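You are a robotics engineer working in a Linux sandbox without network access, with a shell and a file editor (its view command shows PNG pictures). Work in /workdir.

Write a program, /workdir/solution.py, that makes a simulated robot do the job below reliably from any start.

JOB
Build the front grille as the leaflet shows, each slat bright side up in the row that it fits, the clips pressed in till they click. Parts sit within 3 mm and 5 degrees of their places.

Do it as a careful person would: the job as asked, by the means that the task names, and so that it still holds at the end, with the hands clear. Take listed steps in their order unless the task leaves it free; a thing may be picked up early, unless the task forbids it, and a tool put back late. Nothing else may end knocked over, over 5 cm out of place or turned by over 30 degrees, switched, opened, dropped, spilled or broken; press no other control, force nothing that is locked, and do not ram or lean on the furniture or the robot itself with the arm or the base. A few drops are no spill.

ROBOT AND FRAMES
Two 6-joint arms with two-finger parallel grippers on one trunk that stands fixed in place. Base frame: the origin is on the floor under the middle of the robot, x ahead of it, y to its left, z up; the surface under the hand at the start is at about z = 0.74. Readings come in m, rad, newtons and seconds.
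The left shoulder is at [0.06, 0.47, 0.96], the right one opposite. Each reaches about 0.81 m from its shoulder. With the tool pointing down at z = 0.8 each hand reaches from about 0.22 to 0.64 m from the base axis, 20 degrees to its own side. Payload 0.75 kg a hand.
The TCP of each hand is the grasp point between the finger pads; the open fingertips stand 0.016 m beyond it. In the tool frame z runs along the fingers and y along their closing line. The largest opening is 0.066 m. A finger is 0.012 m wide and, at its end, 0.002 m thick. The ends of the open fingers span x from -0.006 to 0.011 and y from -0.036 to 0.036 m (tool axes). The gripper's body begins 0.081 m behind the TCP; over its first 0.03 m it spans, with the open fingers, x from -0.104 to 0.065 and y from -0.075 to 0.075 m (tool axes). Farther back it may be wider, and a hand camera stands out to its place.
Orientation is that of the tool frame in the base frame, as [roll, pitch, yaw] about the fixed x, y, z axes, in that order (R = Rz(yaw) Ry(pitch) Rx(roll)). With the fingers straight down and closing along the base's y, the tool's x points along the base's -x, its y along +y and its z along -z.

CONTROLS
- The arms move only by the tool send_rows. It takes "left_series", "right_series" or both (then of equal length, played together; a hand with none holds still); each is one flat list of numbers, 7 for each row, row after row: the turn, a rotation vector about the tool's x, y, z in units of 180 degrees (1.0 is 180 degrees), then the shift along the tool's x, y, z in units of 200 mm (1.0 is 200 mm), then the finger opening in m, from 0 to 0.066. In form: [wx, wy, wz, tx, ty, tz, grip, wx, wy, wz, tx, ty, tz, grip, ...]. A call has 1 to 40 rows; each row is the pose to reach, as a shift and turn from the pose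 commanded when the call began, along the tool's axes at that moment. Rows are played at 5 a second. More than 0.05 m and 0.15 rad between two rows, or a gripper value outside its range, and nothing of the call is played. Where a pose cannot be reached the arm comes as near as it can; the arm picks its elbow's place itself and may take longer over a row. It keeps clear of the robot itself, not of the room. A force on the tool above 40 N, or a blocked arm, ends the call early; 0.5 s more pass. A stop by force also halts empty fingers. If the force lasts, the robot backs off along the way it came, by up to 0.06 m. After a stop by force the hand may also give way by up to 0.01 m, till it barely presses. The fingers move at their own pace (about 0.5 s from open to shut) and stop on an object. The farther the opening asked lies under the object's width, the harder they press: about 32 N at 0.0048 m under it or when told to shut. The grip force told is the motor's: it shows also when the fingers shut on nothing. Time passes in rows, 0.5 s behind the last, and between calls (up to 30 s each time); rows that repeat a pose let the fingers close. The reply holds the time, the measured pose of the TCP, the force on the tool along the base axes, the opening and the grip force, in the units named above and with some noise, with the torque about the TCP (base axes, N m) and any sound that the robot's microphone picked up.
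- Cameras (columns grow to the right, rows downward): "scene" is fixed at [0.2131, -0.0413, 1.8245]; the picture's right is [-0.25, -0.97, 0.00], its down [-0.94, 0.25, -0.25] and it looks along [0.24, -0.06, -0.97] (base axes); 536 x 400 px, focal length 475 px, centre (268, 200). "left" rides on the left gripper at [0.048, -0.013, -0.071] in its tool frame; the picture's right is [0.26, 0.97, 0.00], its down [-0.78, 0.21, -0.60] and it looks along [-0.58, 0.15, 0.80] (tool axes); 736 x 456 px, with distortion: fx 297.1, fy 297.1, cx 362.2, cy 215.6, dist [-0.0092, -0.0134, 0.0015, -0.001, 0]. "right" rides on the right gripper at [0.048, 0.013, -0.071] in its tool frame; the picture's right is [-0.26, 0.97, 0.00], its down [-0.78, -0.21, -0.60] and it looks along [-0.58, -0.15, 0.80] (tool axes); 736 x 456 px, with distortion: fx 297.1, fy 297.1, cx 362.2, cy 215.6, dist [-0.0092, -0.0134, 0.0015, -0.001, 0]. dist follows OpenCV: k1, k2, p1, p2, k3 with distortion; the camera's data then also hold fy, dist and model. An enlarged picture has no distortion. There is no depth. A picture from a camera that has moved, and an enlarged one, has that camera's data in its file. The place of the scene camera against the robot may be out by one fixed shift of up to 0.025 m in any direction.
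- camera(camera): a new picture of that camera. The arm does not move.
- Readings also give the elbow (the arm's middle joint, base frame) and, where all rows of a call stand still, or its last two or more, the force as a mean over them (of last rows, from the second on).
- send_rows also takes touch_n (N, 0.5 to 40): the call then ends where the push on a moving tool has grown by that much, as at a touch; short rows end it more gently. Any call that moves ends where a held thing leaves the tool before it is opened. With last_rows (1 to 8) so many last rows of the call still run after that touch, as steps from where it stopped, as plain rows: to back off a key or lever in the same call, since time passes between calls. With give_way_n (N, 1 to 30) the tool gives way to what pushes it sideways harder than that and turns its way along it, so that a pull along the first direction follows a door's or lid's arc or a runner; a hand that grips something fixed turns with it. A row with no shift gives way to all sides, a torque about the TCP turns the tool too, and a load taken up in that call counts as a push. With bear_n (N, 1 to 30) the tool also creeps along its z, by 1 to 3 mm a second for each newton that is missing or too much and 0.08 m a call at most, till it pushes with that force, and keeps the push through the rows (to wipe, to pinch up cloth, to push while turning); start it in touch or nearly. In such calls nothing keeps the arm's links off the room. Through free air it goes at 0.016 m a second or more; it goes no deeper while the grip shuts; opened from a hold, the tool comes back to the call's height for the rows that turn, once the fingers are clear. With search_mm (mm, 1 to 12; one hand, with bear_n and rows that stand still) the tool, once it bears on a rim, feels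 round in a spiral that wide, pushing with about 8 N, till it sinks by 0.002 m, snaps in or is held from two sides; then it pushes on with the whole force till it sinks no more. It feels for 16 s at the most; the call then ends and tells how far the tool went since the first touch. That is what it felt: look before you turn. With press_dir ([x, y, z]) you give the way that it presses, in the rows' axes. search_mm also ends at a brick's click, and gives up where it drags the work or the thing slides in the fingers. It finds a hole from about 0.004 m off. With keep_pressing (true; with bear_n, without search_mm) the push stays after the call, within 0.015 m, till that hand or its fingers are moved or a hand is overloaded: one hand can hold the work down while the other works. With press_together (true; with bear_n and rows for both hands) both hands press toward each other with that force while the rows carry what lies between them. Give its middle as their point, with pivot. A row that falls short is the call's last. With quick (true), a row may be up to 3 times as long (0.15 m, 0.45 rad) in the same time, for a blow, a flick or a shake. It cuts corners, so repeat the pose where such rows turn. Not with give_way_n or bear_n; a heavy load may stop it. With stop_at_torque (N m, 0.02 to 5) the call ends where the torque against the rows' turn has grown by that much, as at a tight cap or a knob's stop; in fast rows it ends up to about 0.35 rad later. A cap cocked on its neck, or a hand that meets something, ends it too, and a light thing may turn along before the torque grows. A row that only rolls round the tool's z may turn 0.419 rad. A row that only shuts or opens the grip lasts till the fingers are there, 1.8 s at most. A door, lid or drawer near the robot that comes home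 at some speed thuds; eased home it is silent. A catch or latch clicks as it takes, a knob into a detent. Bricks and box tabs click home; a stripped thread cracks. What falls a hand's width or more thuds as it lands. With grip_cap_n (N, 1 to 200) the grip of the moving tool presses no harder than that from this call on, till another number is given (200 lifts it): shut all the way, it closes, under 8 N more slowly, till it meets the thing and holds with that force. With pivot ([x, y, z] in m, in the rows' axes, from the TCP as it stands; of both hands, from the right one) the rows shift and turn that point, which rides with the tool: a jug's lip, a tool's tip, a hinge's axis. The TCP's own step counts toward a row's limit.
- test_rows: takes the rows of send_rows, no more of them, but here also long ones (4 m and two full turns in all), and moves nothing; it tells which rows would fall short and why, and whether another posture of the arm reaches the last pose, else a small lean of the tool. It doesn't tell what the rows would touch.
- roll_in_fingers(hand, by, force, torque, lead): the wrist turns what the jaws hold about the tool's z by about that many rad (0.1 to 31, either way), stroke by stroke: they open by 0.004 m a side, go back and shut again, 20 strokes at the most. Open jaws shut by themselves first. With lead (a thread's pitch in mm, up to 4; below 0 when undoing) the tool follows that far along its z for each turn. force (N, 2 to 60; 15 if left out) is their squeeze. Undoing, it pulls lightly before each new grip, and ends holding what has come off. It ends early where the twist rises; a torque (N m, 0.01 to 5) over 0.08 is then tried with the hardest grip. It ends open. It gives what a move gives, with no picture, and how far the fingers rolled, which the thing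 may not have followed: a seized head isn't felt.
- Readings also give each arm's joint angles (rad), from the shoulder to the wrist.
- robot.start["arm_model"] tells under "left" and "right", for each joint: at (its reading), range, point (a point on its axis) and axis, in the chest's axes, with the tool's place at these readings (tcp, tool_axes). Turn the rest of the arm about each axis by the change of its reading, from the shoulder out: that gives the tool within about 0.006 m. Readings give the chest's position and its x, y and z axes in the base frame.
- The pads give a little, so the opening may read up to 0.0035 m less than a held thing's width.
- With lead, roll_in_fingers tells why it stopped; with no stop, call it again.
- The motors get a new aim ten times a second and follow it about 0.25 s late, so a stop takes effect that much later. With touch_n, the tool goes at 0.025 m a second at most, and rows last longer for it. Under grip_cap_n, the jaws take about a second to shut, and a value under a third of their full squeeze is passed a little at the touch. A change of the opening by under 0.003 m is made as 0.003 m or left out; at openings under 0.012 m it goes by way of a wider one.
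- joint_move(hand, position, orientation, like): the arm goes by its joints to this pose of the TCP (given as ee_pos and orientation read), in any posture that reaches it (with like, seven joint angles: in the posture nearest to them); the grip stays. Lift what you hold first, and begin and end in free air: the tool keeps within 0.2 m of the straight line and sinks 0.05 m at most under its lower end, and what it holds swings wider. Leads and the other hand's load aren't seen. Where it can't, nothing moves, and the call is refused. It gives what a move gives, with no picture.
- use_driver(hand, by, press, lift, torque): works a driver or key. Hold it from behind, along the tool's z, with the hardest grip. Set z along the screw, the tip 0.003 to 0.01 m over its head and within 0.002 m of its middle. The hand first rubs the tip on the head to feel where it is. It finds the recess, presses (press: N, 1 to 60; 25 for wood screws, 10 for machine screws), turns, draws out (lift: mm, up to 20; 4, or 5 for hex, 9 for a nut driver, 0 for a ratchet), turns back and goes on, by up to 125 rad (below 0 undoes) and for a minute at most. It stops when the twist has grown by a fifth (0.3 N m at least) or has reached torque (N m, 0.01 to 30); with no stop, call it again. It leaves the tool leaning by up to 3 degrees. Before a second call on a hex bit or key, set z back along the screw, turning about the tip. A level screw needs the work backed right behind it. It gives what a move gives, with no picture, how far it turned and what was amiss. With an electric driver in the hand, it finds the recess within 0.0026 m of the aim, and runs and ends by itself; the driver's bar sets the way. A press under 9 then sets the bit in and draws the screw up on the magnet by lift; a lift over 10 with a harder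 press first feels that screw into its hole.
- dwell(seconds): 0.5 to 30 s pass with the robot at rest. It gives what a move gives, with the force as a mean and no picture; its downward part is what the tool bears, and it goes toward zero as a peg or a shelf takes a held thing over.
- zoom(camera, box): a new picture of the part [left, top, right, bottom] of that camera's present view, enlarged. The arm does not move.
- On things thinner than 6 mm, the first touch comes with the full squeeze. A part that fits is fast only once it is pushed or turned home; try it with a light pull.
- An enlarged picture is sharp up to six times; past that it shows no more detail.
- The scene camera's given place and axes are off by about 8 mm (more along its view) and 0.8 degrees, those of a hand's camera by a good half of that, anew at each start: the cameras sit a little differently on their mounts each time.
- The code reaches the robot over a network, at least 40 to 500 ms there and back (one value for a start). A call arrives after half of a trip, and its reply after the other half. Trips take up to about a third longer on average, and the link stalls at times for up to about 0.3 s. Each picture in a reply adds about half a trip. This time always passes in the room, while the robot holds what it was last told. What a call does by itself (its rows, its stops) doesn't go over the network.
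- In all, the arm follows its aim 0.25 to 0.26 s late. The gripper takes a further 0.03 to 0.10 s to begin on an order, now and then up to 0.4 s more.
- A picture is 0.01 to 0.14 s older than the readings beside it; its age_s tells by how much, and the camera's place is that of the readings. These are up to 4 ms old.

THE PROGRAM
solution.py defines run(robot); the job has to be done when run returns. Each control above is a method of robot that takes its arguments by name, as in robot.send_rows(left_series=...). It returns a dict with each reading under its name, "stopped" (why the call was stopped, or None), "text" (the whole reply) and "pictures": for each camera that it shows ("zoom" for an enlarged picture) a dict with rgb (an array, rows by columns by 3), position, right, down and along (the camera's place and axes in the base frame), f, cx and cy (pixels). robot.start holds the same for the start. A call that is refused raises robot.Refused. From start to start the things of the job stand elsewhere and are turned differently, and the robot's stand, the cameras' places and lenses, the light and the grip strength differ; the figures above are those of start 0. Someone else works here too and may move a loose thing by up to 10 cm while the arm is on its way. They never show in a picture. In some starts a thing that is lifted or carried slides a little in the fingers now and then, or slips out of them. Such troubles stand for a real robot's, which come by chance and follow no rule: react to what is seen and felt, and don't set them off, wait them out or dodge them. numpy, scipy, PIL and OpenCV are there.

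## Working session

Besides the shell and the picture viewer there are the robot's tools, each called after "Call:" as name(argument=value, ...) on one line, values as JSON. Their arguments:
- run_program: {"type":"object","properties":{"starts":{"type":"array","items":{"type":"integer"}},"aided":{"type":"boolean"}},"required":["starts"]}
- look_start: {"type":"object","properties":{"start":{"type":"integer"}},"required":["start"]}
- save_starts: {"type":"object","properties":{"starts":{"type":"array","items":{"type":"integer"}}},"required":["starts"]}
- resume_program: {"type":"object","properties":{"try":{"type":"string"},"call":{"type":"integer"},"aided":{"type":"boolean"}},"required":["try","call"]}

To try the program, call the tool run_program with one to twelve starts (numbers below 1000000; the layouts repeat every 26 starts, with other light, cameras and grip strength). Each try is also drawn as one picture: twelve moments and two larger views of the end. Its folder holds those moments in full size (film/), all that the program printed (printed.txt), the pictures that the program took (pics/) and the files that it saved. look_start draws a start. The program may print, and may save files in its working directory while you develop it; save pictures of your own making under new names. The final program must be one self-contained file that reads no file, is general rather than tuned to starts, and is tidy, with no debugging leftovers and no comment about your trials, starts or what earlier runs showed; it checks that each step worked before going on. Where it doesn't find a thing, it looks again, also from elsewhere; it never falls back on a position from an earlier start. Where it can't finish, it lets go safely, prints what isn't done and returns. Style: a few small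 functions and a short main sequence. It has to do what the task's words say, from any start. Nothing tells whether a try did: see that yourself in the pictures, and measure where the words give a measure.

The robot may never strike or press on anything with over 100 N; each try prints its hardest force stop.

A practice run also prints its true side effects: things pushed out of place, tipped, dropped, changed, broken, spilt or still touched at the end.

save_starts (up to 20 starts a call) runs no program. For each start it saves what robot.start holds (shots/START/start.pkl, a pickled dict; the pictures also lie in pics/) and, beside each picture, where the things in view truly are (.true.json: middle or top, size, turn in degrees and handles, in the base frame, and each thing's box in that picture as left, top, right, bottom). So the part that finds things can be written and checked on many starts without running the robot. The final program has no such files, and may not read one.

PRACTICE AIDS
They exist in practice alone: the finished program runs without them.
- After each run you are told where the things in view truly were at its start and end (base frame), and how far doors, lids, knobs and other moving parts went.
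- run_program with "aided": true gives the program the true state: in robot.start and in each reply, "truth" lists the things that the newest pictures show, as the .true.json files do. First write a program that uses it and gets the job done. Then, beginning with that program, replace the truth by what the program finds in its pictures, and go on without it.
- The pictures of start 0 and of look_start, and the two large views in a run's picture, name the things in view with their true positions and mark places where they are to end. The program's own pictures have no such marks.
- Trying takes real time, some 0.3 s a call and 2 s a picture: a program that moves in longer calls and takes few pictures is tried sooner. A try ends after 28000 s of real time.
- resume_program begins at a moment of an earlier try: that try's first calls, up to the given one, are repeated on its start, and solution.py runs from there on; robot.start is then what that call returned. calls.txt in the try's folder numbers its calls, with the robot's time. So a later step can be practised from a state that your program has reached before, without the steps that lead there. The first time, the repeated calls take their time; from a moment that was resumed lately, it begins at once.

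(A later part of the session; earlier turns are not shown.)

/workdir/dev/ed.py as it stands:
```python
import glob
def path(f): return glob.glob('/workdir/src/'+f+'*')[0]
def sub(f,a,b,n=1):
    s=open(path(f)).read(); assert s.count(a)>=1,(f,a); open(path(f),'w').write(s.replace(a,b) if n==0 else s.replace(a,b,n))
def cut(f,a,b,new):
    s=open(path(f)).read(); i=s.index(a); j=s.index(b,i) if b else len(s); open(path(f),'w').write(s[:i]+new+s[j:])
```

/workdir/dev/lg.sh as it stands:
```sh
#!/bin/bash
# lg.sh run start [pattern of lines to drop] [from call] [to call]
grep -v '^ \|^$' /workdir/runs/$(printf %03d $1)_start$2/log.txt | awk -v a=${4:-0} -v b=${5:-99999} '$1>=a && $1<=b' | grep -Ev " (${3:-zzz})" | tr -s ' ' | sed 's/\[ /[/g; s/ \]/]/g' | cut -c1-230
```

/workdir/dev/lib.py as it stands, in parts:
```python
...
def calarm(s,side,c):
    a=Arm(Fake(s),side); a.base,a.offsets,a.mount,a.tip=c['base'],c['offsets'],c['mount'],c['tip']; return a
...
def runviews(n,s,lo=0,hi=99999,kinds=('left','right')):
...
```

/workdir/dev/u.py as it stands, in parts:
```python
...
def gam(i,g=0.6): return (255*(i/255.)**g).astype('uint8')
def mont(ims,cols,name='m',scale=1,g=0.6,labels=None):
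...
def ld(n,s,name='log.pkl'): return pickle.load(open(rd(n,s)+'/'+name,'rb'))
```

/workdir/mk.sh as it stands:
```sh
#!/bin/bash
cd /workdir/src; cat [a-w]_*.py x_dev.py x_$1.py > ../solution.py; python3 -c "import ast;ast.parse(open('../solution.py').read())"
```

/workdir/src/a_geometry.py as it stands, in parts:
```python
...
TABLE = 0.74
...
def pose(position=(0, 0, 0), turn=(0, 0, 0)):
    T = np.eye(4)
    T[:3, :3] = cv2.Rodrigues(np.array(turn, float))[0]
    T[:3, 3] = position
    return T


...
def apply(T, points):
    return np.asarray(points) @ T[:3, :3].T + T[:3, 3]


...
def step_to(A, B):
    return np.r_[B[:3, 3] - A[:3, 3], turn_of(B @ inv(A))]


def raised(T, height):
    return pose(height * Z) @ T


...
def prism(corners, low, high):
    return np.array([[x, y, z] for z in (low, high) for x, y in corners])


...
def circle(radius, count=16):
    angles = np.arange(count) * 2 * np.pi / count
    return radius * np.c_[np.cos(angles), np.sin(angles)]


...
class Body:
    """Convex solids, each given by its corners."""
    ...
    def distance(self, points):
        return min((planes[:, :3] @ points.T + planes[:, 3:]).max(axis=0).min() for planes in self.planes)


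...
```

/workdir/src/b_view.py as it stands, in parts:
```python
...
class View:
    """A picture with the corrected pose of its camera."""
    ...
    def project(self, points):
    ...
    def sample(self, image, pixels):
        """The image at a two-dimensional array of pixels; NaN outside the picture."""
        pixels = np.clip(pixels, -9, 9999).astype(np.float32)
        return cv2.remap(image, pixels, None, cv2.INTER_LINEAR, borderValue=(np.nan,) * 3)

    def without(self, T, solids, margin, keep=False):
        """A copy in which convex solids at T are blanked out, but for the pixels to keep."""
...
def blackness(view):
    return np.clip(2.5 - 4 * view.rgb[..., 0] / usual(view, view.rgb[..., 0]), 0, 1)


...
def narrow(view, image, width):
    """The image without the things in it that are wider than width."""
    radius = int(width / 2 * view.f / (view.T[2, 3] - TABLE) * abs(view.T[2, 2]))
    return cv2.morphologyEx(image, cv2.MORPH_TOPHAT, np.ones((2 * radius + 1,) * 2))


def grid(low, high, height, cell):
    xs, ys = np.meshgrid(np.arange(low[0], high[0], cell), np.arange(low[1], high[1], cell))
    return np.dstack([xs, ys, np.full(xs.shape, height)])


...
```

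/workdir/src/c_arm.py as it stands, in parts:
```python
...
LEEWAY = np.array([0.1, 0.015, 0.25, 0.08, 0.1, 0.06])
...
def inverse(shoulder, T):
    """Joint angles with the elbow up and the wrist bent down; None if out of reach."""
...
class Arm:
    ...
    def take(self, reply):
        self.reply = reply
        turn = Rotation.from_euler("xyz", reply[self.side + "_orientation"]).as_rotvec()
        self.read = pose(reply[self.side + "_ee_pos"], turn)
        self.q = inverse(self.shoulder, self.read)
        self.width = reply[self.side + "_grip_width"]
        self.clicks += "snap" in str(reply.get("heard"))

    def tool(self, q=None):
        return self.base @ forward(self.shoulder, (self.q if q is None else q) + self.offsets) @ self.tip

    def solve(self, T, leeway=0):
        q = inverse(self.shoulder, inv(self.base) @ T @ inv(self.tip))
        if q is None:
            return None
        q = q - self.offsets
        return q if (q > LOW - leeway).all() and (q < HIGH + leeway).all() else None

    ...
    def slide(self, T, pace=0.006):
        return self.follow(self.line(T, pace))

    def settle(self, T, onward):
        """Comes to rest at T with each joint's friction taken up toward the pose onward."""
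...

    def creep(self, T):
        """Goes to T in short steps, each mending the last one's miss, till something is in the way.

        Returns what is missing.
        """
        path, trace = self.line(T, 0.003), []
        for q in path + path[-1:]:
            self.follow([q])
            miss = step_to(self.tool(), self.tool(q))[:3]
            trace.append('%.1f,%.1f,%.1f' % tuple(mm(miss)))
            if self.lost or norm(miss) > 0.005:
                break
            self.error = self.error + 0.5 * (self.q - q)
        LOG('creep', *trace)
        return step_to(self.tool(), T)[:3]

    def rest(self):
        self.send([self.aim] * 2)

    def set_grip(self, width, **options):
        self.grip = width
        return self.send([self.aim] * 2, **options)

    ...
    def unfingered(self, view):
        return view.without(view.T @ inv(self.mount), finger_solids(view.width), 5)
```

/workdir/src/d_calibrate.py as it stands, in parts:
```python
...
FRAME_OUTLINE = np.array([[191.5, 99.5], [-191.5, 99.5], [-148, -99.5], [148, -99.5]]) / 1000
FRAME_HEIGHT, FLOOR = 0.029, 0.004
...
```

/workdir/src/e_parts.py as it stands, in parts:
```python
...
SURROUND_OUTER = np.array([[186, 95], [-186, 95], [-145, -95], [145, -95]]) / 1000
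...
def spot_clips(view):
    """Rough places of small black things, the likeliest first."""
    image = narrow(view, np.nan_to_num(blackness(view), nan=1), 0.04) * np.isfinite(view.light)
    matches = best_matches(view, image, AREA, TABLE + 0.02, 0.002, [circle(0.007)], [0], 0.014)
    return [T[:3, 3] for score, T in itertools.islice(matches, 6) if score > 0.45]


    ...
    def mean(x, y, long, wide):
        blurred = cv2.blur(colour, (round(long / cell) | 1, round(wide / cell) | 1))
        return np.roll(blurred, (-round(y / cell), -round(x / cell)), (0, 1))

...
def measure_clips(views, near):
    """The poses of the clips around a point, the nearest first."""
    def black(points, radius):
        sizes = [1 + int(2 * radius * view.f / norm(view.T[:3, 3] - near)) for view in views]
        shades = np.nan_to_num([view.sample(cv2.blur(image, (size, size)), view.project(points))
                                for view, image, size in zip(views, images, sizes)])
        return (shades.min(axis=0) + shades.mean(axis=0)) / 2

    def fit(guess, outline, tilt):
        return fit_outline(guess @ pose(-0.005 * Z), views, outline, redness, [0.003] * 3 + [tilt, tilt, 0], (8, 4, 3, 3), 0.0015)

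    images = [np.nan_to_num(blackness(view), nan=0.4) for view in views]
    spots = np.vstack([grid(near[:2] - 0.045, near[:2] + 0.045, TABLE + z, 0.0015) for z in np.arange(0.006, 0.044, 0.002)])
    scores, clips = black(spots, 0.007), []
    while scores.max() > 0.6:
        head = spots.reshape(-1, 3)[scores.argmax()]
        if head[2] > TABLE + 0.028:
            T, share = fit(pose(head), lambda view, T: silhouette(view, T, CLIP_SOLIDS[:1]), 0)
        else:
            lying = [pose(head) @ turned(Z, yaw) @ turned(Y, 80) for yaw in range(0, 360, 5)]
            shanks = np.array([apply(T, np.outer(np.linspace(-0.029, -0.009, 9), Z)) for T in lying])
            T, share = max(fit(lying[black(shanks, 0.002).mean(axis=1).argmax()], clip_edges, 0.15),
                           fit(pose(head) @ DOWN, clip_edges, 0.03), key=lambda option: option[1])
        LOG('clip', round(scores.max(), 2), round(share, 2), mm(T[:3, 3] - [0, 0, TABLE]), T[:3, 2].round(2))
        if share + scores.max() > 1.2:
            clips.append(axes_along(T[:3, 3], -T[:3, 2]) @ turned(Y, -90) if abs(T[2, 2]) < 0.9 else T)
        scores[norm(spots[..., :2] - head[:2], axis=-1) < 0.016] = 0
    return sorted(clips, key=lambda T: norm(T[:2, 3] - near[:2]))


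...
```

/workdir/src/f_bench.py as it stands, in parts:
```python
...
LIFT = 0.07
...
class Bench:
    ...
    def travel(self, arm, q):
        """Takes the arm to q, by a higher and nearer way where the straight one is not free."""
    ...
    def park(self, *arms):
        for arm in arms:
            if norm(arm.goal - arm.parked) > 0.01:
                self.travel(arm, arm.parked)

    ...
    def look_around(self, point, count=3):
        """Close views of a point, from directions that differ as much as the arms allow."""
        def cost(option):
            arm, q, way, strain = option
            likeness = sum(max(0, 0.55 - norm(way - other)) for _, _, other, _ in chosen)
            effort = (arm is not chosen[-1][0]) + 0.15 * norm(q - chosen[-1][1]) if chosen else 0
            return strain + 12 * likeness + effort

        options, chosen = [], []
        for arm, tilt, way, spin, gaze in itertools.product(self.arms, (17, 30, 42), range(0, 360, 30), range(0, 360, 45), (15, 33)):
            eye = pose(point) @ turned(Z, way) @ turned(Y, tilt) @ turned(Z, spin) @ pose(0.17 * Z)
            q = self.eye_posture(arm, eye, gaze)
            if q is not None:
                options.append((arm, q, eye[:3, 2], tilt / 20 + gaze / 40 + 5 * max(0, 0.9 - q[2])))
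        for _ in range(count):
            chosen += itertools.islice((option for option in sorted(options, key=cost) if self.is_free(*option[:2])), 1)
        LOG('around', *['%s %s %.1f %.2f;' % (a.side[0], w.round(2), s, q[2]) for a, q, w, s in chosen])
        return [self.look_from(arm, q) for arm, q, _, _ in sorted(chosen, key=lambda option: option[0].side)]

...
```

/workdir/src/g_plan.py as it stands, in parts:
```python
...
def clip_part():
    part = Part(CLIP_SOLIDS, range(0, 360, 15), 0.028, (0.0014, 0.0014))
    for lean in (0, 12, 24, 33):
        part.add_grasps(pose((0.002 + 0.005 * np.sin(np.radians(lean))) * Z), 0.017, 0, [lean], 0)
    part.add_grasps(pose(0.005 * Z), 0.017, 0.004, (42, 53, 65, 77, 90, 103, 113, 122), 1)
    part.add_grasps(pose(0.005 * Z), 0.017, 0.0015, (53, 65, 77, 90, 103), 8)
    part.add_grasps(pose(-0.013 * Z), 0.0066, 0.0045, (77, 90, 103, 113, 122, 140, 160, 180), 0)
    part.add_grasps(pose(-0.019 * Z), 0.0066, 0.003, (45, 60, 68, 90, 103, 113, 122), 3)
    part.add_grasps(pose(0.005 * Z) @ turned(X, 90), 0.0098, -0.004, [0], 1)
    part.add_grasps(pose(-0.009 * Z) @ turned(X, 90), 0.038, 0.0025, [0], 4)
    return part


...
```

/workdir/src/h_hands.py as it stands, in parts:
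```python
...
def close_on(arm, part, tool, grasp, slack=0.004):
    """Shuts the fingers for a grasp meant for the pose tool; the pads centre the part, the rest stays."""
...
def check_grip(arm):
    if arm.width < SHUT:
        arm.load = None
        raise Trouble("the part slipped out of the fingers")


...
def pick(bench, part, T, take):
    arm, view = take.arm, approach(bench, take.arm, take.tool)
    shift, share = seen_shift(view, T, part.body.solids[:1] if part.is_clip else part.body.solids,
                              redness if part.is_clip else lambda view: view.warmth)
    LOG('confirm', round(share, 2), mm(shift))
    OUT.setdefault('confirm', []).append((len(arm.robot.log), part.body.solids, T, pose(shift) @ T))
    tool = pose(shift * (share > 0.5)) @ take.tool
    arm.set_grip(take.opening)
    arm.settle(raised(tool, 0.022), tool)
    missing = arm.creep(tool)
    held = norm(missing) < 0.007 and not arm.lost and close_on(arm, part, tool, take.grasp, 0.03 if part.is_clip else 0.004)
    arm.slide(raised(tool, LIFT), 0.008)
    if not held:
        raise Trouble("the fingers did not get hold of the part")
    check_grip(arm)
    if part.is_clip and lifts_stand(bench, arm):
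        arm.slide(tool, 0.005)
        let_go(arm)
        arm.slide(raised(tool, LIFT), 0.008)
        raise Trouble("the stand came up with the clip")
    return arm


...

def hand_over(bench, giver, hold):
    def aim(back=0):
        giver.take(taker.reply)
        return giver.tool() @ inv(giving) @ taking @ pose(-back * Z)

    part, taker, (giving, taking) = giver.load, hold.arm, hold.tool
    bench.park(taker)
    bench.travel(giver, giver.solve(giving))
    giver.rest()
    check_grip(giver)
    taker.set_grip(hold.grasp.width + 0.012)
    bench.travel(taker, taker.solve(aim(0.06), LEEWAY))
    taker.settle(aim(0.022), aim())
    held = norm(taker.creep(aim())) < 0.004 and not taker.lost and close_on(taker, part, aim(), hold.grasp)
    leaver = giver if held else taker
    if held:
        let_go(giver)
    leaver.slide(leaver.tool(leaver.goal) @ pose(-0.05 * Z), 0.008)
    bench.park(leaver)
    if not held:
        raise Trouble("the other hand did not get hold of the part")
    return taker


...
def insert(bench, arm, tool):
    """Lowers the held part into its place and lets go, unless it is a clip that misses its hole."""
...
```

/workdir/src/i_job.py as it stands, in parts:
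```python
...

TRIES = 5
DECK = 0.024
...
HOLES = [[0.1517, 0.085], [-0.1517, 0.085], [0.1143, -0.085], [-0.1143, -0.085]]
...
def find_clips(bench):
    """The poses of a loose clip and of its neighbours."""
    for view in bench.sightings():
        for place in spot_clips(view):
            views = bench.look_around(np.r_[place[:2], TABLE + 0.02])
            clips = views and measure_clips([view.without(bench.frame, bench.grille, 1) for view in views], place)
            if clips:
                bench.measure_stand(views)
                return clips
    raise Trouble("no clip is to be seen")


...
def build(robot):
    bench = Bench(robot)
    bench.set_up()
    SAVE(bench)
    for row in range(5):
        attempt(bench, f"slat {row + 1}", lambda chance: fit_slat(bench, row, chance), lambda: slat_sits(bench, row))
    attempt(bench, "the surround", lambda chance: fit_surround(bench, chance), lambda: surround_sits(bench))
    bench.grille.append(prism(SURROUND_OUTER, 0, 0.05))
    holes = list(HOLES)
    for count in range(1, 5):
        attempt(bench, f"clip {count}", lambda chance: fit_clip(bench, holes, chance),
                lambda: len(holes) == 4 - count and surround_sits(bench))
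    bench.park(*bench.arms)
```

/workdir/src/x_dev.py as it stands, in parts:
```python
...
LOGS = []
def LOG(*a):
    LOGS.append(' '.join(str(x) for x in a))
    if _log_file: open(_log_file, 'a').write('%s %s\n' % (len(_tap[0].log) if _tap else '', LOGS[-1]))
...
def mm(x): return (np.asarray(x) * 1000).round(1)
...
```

```bash
cd /workdir/dev && cat > h2.py <<'EOF'
from lib import *
n=int(sys.argv[1])
for s,side,c0,c1 in eval(sys.argv[2]):
    o=ld(n,s,'out.pkl'); a=calarm(s,side,o['cal'][side]); aim=None; print(s); last=None
    for c,(name,kw,r) in enumerate(o['log'][:c1],1):
        if name=='joint_move' and kw['hand']==side: aim=pose(kw['position'],Rotation.from_euler('xyz',kw['orientation']).as_rotvec())
        elif side+'_series' in kw:
            row=np.reshape(kw[side+'_series'],(-1,7))[-1]; aim=aim@pose(row[3:6]*0.2,row[:3]*np.pi)
            if r['stopped']: a.take(r); aim=a.read
            if c>=c0:
                a.take(r); qa=inverse(a.shoulder,aim)
                if last is not None: print(c,'%.1f'%r['t'],'dcmd',mm(qa-last[0]),'dq',mm(a.q-last[1]),'lag',mm(qa-a.q))
                last=qa,a.q
EOF
python3 h2.py 36 "[(44,'right',184,188),(44,'right',209,221),(27,'right',429,441)]" | tr -s ' '
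```

```text
44
185 375.5 dcmd [-1.5 -1.1 1.9 -0.9 -1.1 0.6] dq [-4. -1.2 -2. -2.3 3.7 1.1] lag [ 2. -17.4 5.3 -3.4 -6.7 4.6]
186 376.7 dcmd [ 0.3 3.3 4. -0.4 -7.7 1.4] dq [ 0.6 -2.1 7.6 0.6 -10.7 0.3] lag [ 1.7 -11.9 1.7 -4.4 -3.7 5.7]
187 377.9 dcmd [ 0.2 6.1 2.1 -0.8 -6. 1.5] dq [ -0.4 0.2 13.1 0.6 -11.4 -0.9] lag [ 2.4 -5.9 -9.3 -5.8 1.7 8.1]
188 379.1 dcmd [ 0.4 8. -3.7 -1.2 -3.1 1.6] dq [-0.2 13.9 1.6 -6.2 1.8 7.2] lag [ 3. -11.8 -14.7 -0.8 -3.1 2.4]
44
210 431.7 dcmd [ 0.3 215.1 -125. -2.2 -43.9 3.6] dq [ -6.5 188. -125.4 -0.6 -39. -4.7] lag [ 2.5 -8.8 -17.8 -1.3 -3.9 3.3]
211 434.3 dcmd [ 0.6 1.3 -13.9 3.3 -3.1 -2.2] dq [ 4.6 9.6 -28.1 0.7 -1. 0.6] lag [ -1.4 -17. -3.5 1.3 -6.1 0.5]
212 436.7 dcmd [-2. -4.1 7.1 1.3 -1.1 -1.4] dq [-2.3 -4.3 0.2 2.3 -5.4 -1. ] lag [ -1.1 -16.8 3.5 0.3 -1.8 0.1]
213 437.9 dcmd [-0.6 2.4 6.8 -0.4 -4.6 0.8] dq [-0. 0.2 9.2 -2.4 -1.8 0.2] lag [ -1.6 -14.7 1.1 2.3 -4.6 0.8]
214 439.1 dcmd [-0.8 3.5 5.4 0.7 -6. 0.7] dq [ -0.6 -3.6 26.7 1.5 -18.3 -2. ] lag [ -1.9 -7.5 -20.3 1.5 7.8 3.4]
215 440.3 dcmd [-0.5 7.3 -7.2 -0.2 0.5 1.3] dq [ 0.4 9.5 -6.7 -2.4 8.8 5. ] lag [ -2.8 -9.7 -20.8 3.7 -0.5 -0.3]
216 441.5 dcmd [-0.7 4.6 -3.2 0.9 -6.6 -1.3] dq [ -0.3 13.1 -18.2 1.6 4.9 -1.5] lag [ -3.2 -18.2 -5.7 3.1 -12.1 -0.1]
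217 442.8 dcmd [ -0.6 0.1 6.6 -0. -11.8 -0.3] dq [ 0. -1.1 3.6 0. -18.9 0.7] lag [ -3.8 -17.1 -2.7 3. -4.9 -1.1]
218 443.9 dcmd [-0.6 2.7 5.3 -0. -4.9 -0.5] dq [ -0.3 -0.8 12.5 -1. -15.7 -0.1] lag [ -4.1 -13.6 -9.9 3.9 6. -1.5]
219 445.2 dcmd [-0.4 5.2 -0.5 0.4 0.4 -0.2] dq [ 0.3 0.4 11.8 -0.8 -3. 1.6] lag [ -4.8 -8.9 -22.2 5.1 9.4 -3.2]
220 446.4 dcmd [-0.6 7.1 -6. 0.7 -0.6 -0.7] dq [ -1.3 8.5 -10.1 7. 9.6 -3.4] lag [ -4.1 -10.3 -18.1 -1.2 -0.8 -0.5]
221 447.8 dcmd [ 0.1 0.7 -1.4 -2.7 -2.8 0.7] dq [ -0.9 5.8 -10.2 0.6 4.4 -1.4] lag [ -3.1 -15.3 -9.3 -4.5 -8. 1.6]
27
430 718.7 dcmd [ -0.5 176.1 -113.4 2.4 -58. -3.6] dq [ 2.7 177.4 -116.8 4.4 -53.8 4.2] lag [ 0.1 -14.7 -10.4 -3.3 -8.6 3.2]
431 720.8 dcmd [ 1.3 -4.6 -2.3 -5.2 -7.9 3.6] dq [ 2.2 -5.6 -4.7 -7.4 -12.5 5.9] lag [ -0.8 -13.7 -8. -1.2 -4. 0.9]
432 723.0 dcmd [-0.5 0.5 1.2 1.1 2.3 -1.1] dq [-1. -1.1 4.6 4.8 1.3 -3.7] lag [ -0.3 -12.1 -11.4 -4.9 -3. 3.4]
433 724.0 dcmd [ 0. 4.8 2.9 -0.5 -4.2 -0.6] dq [-0.4 3.9 0.1 -0.1 -6.8 -2.2] lag [ 0.2 -11.1 -8.6 -5.3 -0.4 5. ]
434 725.0 dcmd [ 0.2 5.3 0.5 -0.8 -2.8 0.6] dq [ 0.2 4.1 -1.7 0. -2.4 0.1] lag [ 0.3 -9.9 -6.4 -6.1 -0.8 5.5]
435 726.0 dcmd [ 0.2 5.5 1.7 -0.7 -4.1 0.4] dq [-0.1 10.8 2.2 -5.1 1.1 1.2] lag [ 0.5 -15.2 -6.9 -1.6 -6. 4.7]
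436 726.9 dcmd [ 0.2 2.3 0.9 2. -7.2 -0.2] dq [ 0.7 2.4 1.5 -1.3 -2. 0.7] lag [ 0. -15.3 -7.6 1.7 -11.2 3.7]
437 727.9 dcmd [-0.1 3.4 0.3 2.7 -8.6 -0.3] dq [ -0.7 2. -2.3 6.6 -17.8 -2.5] lag [ 0.6 -13.9 -4.9 -2.1 -2.1 5.9]
438 728.9 dcmd [ 0.2 4.7 1.6 -0.4 -2.2 0.8] dq [ 0.3 -0.6 9. -0.3 -10.6 0.4] lag [ 0.4 -8.6 -12.3 -2.2 6.4 6.3]
439 729.8 dcmd [ 0. 7.3 -2.9 -0.2 0.7 0.5] dq [ 0.3 11.3 1.2 -0.8 7.9 2. ] lag [ 0.1 -12.6 -16.3 -1.6 -0.8 4.8]
440 730.8 dcmd [-0.1 4. -3.5 0.3 -5.5 -0.7] dq [ -0.4 5.4 -9.1 -0.6 -11.1 -0.7] lag [ 0.4 -13.9 -10.7 -0.7 4.8 4.7]
441 731.8 dcmd [ 0. -1. 1.1 0.3 2.4 -0.2] dq [ 0.5 -0.3 1.9 -1.6 -3.3 1.3] lag [ -0.1 -14.6 -11.5 1.3 10.5 3.2]
```

```bash
cd /workdir && for a in "30 160 176" "38 237 253" "38 407 501" "42 237 265" "46 230 256"; do set -- $a; echo "== $1"; dev/lg.sh 36 $1 'around|things|travel|frame |surround|SEATED' $2 $3; done; dev/lg.sh 36 51 'travel|around|settle' 387 569 | grep -v 'clip [01]\.[0-9]* 0\.[0-3]' | head -40
```

```text
== 30
168 creep 1.7,1.4,0.2 2.1,1.6,0.7 1.3,1.3,1.7 0.4,0.5,0.6 -1.4,-0.4,-1.2 -2.5,-1.0,-3.0 -0.9,-0.1,-1.7 -0.9,0.2,-0.7 1.8,1.4,5.0
169 closed right 17.4 17.0 [-2.4 -0.1 -4.3 4.9 -11.5 1.5]
171 stand 0.41 0.4
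174 TROUBLE the stand came up with the clip
176 ===== clip 1 1
== 38
245 creep 0.3,1.2,-0.3 0.1,-1.1,-1.8 -0.4,-0.6,0.3 -1.2,-0.8,-2.6 -0.7,-0.5,-1.5 0.1,-0.2,-0.5 1.6,1.3,2.5 -0.9,-0.0,2.0 -0.3,0.1,2.7
246 closed right 16.4 17.0 [-1.6 0.1 -3. -2. 1.4 -4.3]
248 stand 0.12 0.67
251 TROUBLE the stand came up with the clip
253 ===== clip 2 1
== 38
407 ===== clip 4 0
421 clip 0.96 0.66 [580.8 -24.4 14.2] [-0.97 0.09 0.23]
421 plan 27.0 r [-0. -4. 5.] 90 c18.9 0.025; l [0. 0. 3.] 11 c0.0 None; l [0. 0. 3.] 11 c0.2 0.026;
424 confirm 0.67 [-0. 0. -0.]
428 settle [0. 0. 0.6 0.4 -3.6 -1.6]
434 creep -0.5,-0.5,-1.7 -0.2,-0.3,-0.3 -1.2,-0.6,-1.4 -1.1,-0.6,-1.9 -1.6,-1.1,-4.6 -2.0,-1.2,-7.2
435 TROUBLE the fingers did not get hold of the part
437 ===== clip 4 1
451 clip 0.98 0.67 [581.6 -23.5 13.8] [-0.96 0.09 0.25]
451 plan 29.9 r [4.4 0. -14.] 77 c19.3 0.026; l [0. 0. 3.] 11 c0.0 None; l [0. 0. 3.] 11 c0.6 0.026;
454 confirm 0.57 [-0. 0. 0.]
458 settle [7.1 -1.3 11.2 11.6 -20.8 -9.5]
459 creep 4.9,-1.2,8.2
460 TROUBLE the fingers did not get hold of the part
462 ===== clip 4 2
476 clip 0.98 0.69 [595.7 -13.2 13.7] [-0.97 0.07 0.25]
476 plan 27.8 r [0. 0. 4.7] 32 c25.7 0.034; r [0. 0. 4.7] 32 c2.1 0.026;
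479 confirm 0.83 [-0.2 0.1 -0.1]
483 settle [-0.2 -0. 0.5 -0. -5.2 -3.3]
492 creep -0.3,-0.0,-0.6 -3.0,-0.4,-3.0 -2.7,-0.1,-3.0 -0.3,0.9,0.7 0.7,1.7,2.3 1.2,1.2,1.5 0.3,1.4,1.1 -0.1,-0.1,-0.0 -0.0,-0.6,0.1
493 closed right 9.4 17.0 [1.4 1.4 -0.2 -5.2 3.3 -4.7]
495 stand 0.3 0.0
495 TROUBLE the clip is askew in the fingers
501 ===== clip 4 3
== 42
238 settle [-1.2 -0. -1.7 -3.8 5.6 -1.1]
247 creep -1.0,-0.2,-2.4 -1.5,-0.1,-1.9 -0.4,0.1,-0.9 -0.4,0.2,-1.3 -0.6,0.2,-0.8 -0.0,0.1,-0.0 1.0,0.4,0.2 2.3,0.8,2.6 2.3,1.9,3.8
248 closed right 16.5 17.0 [-2.3 1.6 -3.6 -8. -6.6 -10.4]
250 stand 0.94 0.54
253 held 0.76 0.21 [-1. 3.1] -151 [-0.2 -0.8]
256 held 0.76 0.21 [-0.2 3.1] -154 [0.4 -0.8]
259 held 0.77 0.27 [-34.6 42.7] -142 [0.8 -0.8]
259 TROUBLE the clip is not to be seen in the fingers
265 ===== clip 2 1
== 46
231 clip 0.88 0.65 [625.5 -128.6 14.3] [0.34 -0.91 0.24]
231 plan 19.4 r [0. 0. 4.7] 32 c18.1 0.032; r [0. 0. 4.7] 32 c1.3 0.026;
234 confirm 0.21 [3.9 -1.8 -0.8]
238 settle [0.4 -1.5 1.1 -3. -1.5 -1.8]
247 creep 0.4,-1.6,-1.3 0.6,-1.4,-3.1 -0.6,-0.8,-1.2 0.2,-0.8,-0.3 0.2,-0.4,-0.2 1.7,-0.6,2.8 0.9,0.3,2.8 -1.7,0.4,-0.6 -2.1,0.4,-0.6
248 closed right 17.9 17.0 [-0. 1.8 -0.5 -7.2 6.2 -1.2]
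250 stand 0.18 0.04
250 TROUBLE the clip is askew in the fingers
256 ===== clip 2 1
387 surround 0.76 [0.1 -0.2 -0.9 4.4 -7.1 1.3]
387 SEATED [-1.2 0.7 -0.8 -2.3]
387 ===== clip 4 0
392 things 0.92 [0.3 0.6 -3.] [0.92 0.97 0.26]
544 plan 19.5 l [-4.1 0. -11.2] 113 c0.3 0.019; r [-3.7 0. 6.6] 113 c0.0 None; l [0. 0. 2.] 0 c0.0 None; l [0. 0. 2.] 0 c0.1 0.026;
547 confirm 0.38 [1.7 6. 0.4]
560 creep 0.8,-0.4,0.3 1.0,-0.4,0.4 0.8,-0.4,0.1 -1.1,0.1,-1.0 -0.7,-0.2,0.3 -0.6,0.0,0.0 -1.1,-0.2,-0.4 -0.3,-0.4,0.2 2.0,-0.3,1.0
561 closed left 8.9 6.6 [-1.5 -0.2 -1.6 3.7 -5.5 1.8]
563 stand 0.0 0.0
563 TROUBLE the clip is askew in the fingers
569 ===== clip 4 1
```

```bash
cd /workdir && python3 - <<'EOF'
import glob,collections
cnt=collections.Counter(); 
for f in sorted(glob.glob('runs/0[2-3]*/log.txt')):
    cur=None
    for l in open(f):
        w=l.split()
        if len(w)>2 and w[1]=='=====': cur=w[2] if w[2]!='the' else 'surround'
        if len(w)>1 and w[1]=='closed': cnt[cur]+=1
        if 'slipped' in l or 'not to be seen' in l: print(f.split('/')[1],cur,l.strip())
print(cnt)
EOF
cd dev; python3 - <<'EOF'
from lib import *
Sv,o=runviews(36,51,387,393,kinds=('scene',))
q=[v.pic for v in Sv[-4:]]; a,b,c,d=(x['rgb'] for x in q); scene=View(dict(q[0],rgb=np.vstack([np.hstack([a,b]),np.hstack([c,d])])),o['scene'])
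v=scene.without(o['frame'],[prism(FRAME_OUTLINE,0,FRAME_HEIGHT),prism(SURROUND_OUTER,0,0.05)],1)
print(np.round(spot_clips(v),3))
im=narrow(v, np.nan_to_num(blackness(v), nan=1), 0.04) * np.isfinite(v.light)
u=np.int32(scene.project(o['frame'][:3,3])); f=lambda x:cv2.resize(x[u[1]-170:u[1]+110,u[0]-200:u[0]+200],None,fx=1.8,fy=1.8,interpolation=cv2.INTER_CUBIC)
mont([f(gam(scene.rgb)),f(gam(np.nan_to_num(v.rgb))),f(np.uint8(np.dstack([im]*3)*255))],2,g=1)
EOF
```

```text
029_start10 slat 237 TROUBLE the part slipped out of the fingers
033_start34 clip 506 TROUBLE the part slipped out of the fingers
036_start42 clip 259 TROUBLE the clip is not to be seen in the fingers
Counter({'clip': 150, 'slat': 77, 'surround': 33, None: 20})
[[ 0.284  0.43   0.76 ]
 [ 0.564  0.108  0.76 ]
 [ 0.266 -0.458  0.76 ]
 [ 0.572  0.308  0.76 ]
 [ 0.622  0.426  0.76 ]
 [ 0.404  0.33   0.76 ]]
```

View /workdir/tmp/m.png

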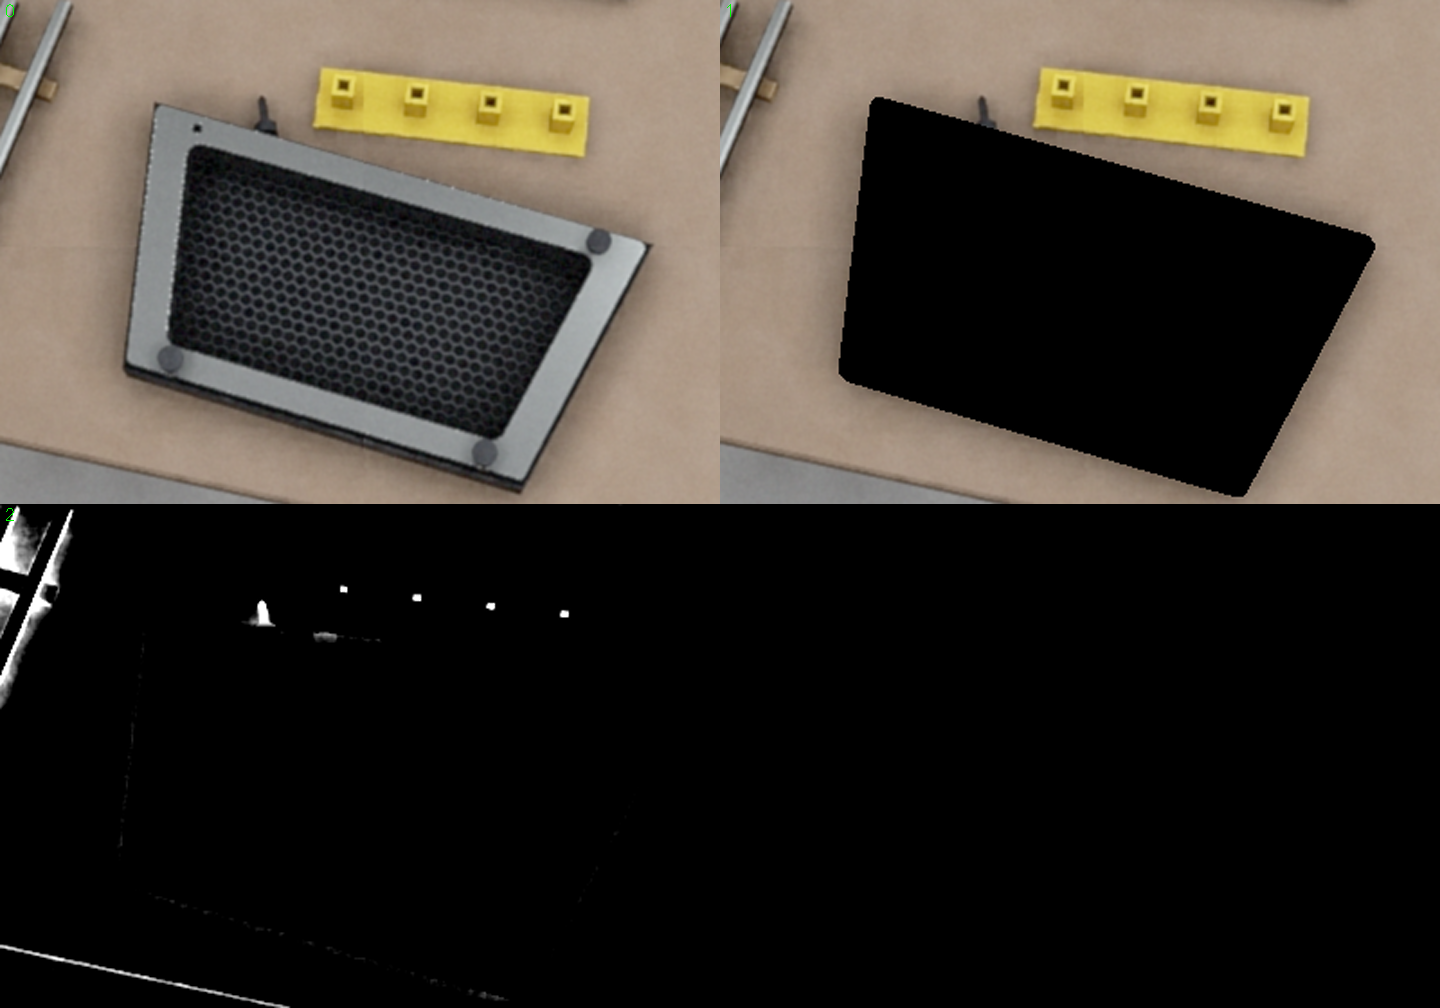

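```bash
cd /workdir && dev/lg.sh 36 51 'travel|settle' 392 440 | head -30; cd dev; python3 - <<'EOF'
from lib import *
V,o=runviews(36,51,392,416); G=[prism(FRAME_OUTLINE,0,FRAME_HEIGHT),prism(SURROUND_OUTER,0,0.05)]
ims=[];lab=[]
for v in V:
    u=np.int32(v.project(np.array([0.564,0.108,0.75])))
    if not (0<u[0]<736 and 0<u[1]<456) or norm(v.T[:3,3]-[0.564,0.108,0.75])>0.22: continue
    for w in (v,v.without(o['frame'],G,1)):
        ims.append(cv2.resize(np.pad(gam(np.nan_to_num(w.rgb)),((99,99),(99,99),(0,0)))[u[1]+19:u[1]+179,u[0]+19:u[0]+179],None,fx=2,fy=2)); lab.append(str(v.call))
mont(ims,4,g=1,labels=lab)
EOF
```

```text
392 things 0.92 [0.3 0.6 -3.] [0.92 0.97 0.26]
392 around l [0.29 0. 0.96] 1.2 2.09; l [-0. -0.5 0.87] 1.9 2.12; l [0. 0.5 0.87] 2.3 2.26;
401 around l [0.15 0.25 0.96] 1.2 1.15; l [-0.25 -0.15 0.96] 1.2 1.15; l [-0.58 0.33 0.74] 2.5 1.52;
410 around r [0.29 0. 0.96] 1.2 2.04; r [-0. -0.5 0.87] 1.9 2.22; r [0. 0.5 0.87] 1.9 2.21;
420 around l [0.29 0. 0.96] 1.2 0.94; l [-0.25 -0.15 0.96] 1.2 1.36; l [0. 0.5 0.87] 1.9 1.22;
430 clip 0.8 0.22 [564.1 284.9 14.4] [0.99 -0.08 0.06]
430 clip 0.8 0.19 [581.6 329. 22.5] [-0.85 0.36 0.39]
430 clip 0.67 0.19 [548.1 333.3 16.8] [-0.05 0.29 -0.95]
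430 clip 0.67 0.23 [549.9 285.1 12.9] [-0.98 0.02 -0.21]
430 clip 0.63 0.09 [590.1 339.2 37.1] [0. 0. 1.]
430 clip 0.6 0.09 [583. 301.2 31.8] [0. 0. 1.]
430 around l [0.29 0. 0.96] 1.2 0.99; l [-0.25 -0.15 0.96] 1.2 1.81; l [0. 0.5 0.87] 1.9 1.60;
439 clip 0.93 0.22 [583. 407.4 12.7] [0.98 0.05 -0.18]
439 clip 0.86 0.19 [590.7 424.2 13.3] [0.43 0.9 0.02]
439 clip 0.73 0.19 [584.2 372.5 20.2] [-0.01 -0.1 -0.99]
439 clip 0.72 0.15 [616.3 424.1 31.8] [0. 0. 1.]
439 clip 0.68 0.17 [605.3 404.1 12.3] [0.96 -0.08 -0.26]
439 clip 0.62 0.23 [598.6 386.6 27.6] [0. 0. 1.]
439 around l [0.29 0. 0.96] 1.2 1.44; l [-0.25 -0.15 0.96] 1.2 1.95; l [0. 0.5 0.87] 1.9 2.06;
```

View /workdir/tmp/m.png

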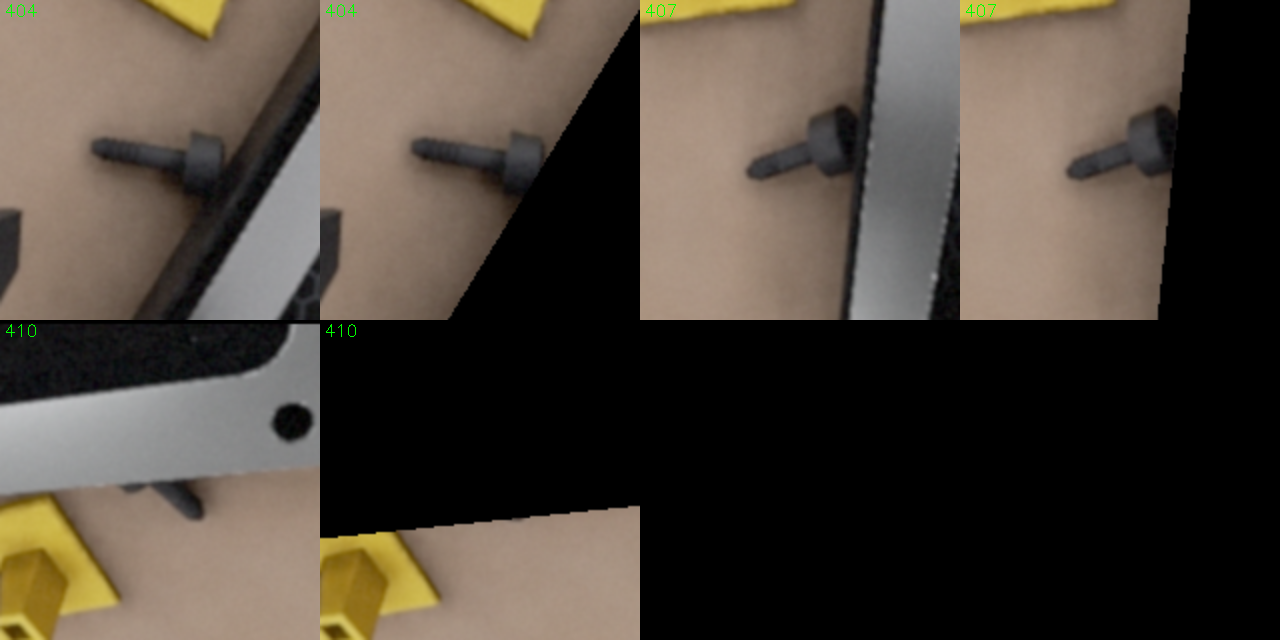

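```bash
cd /workdir && python3 - <<'EOF'
import sys; sys.path.insert(0,'dev')
from ed import *
cut('c_','    def creep(self, T):','    def rest(self):','''    def close_in(self, target, way):
        """Comes to target() by a smooth move along way, anew if it ends a little off; returns how far off it is."""
        shift = np.zeros(3)
        for _ in range(3):
            self.slide(pose(shift - way) @ target())
            self.settle(pose(shift - way) @ target(), pose(shift) @ target())
            self.slide(pose(shift) @ target(), 0.005)
            miss = step_to(self.tool(), target())[:3]
            LOG('miss', mm(miss))
            if self.lost or not 0.002 < norm(miss) < 0.008:
                break
            shift += np.clip(0.6 * miss, -0.0015, 0.0015)
        return np.inf if self.lost else norm(miss)

''')
cut('h_','    arm.settle(raised(tool, 0.022), tool)\n    missing = arm.creep','    arm.slide(raised(tool, LIFT), 0.008)\n    if not held','''    miss = arm.close_in(lambda: tool, -0.028 * Z)
    held = miss < 0.007 and close_on(arm, part, tool, take.grasp, 0.03 if part.is_clip else 0.004)
''')
cut('h_','def hand_over(','    leaver = giver if held','''def hand_over(bench, giver, hold):
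    def target():
        giver.take(taker.reply)
        return giver.tool() @ inv(giving) @ taking

    part, taker, (giving, taking) = giver.load, hold.arm, hold.tool
    bench.park(taker)
    bench.travel(giver, giver.solve(giving))
    giver.rest()
    check_grip(giver)
    taker.set_grip(hold.grasp.width + 0.012)
    bench.travel(taker, taker.solve(target() @ pose(-0.06 * Z), LEEWAY))
    held = taker.close_in(target, 0.022 * taking[:3, 2]) < 0.004 and close_on(taker, part, target(), hold.grasp)
''')
sub('g_','pose((0.002 + 0.005 * np.sin(np.radians(lean))) * Z)','pose((0.003 + 0.004 * np.sin(np.radians(lean))) * Z)')
cut('e_','    def black(points, radius):','    def fit(guess','''    def black(points, radius):
        shades, seen = [], 0
        for view in views:
            size, pixels = 1 + int(2 * radius * view.f / norm(view.T[:3, 3] - near)), view.project(points)
            shades.append(view.sample(cv2.blur(np.nan_to_num(blackness(view), nan=0.8), (size, size)), pixels))
            seen += np.isfinite(view.sample(view.light, pixels))
        shades = np.nan_to_num(shades)
        return (shades.min(axis=0) + shades.mean(axis=0)) / 2 * (seen >= 2)

''')
sub('e_','''    images = [np.nan_to_num(blackness(view), nan=0.4) for view in views]
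    spots = np.vstack([grid(near''','''    spots = np.vstack([grid(near''')
sub('e_','if share + scores.max() > 1.2:','if share > 0.35 and share + scores.max() > 1.2:')
sub('f_','''            if q is not None:
                options.append((arm, q, eye[:3, 2], tilt / 20 + gaze / 40 + 5 * max(0, 0.9 - q[2])))''','''            if q is not None:
                hidden = max(0, 0.006 - grille.distance(apply(inv(self.frame), np.linspace(point, eye[:3, 3], 30))))
                options.append((arm, q, eye[:3, 2], tilt / 20 + gaze / 40 + 5 * max(0, 0.9 - q[2]) + 400 * hidden))''')
sub('f_','''        options, chosen = [], []
        for arm, tilt, way''','''        options, chosen, grille = [], [], Body(self.grille)
        for arm, tilt, way''')
sub('i_','''        for place in spot_clips(view):
            views = bench.look_around(np.r_[place[:2], TABLE + 0.02])''','''        for place in sorted(spot_clips(view), key=lambda place: place[0] < 0.33):
            views = bench.look_around(np.r_[place[:2], TABLE + 0.015])''')
for f in ('i_','x_clips'):
    sub(f,'''    bench.grille.append(prism(SURROUND_OUTER, 0, 0.05))
''','''    bench.grille += [prism(SURROUND_OUTER, 0, 0.04)] + [prism(circle(0.009) + hole, 0, 0.051) for hole in HOLES]
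''')
EOF
cd dev; python3 - <<'EOF'
from lib import *
V,o=runviews(36,51,402,410); G=[prism(FRAME_OUTLINE,0,FRAME_HEIGHT),prism(SURROUND_OUTER,0,0.04)]+[prism(circle(0.009) + hole, 0, 0.051) for hole in HOLES]
W=[calarm(51,v.side,o['cal'][v.side]).unfingered(v).without(o['frame'],G,1) for v in V]
t=time.time(); print(len(W),measure_clips(W,np.array([0.564,0.108,0.76])),LOGS,time.time()-t)
EOF
```

```text
3 [array([[ 0.233 , -0.3214, -0.9178,  0.5578],
       [ 0.0791,  0.947 , -0.3115,  0.1043],
       [ 0.9693,  0.    ,  0.2461,  0.7494],
       [ 0.    ,  0.    ,  0.    ,  1.    ]])] ['clip 0.86 0.69 [557.8 104.3   9.4] [-0.92 -0.31  0.25]', 'clip 0.74 0.27 [551.3 121.2   7.9] [-0.22 -0.02 -0.98]', 'clip 0.73 0.22 [570.1 110.6   0.6] [0.71 0.7  0.12]', 'clip 0.7 0.41 [548.1  90.8  12.3] [ 0.06 -0.14 -0.99]'] 0.7956326007843018
```

```bash
cd /workdir && sed -i 's/^TRIES = 5/TRIES = 6/' src/i_job.py && ./mk.sh full
```

```text
(no output)
```

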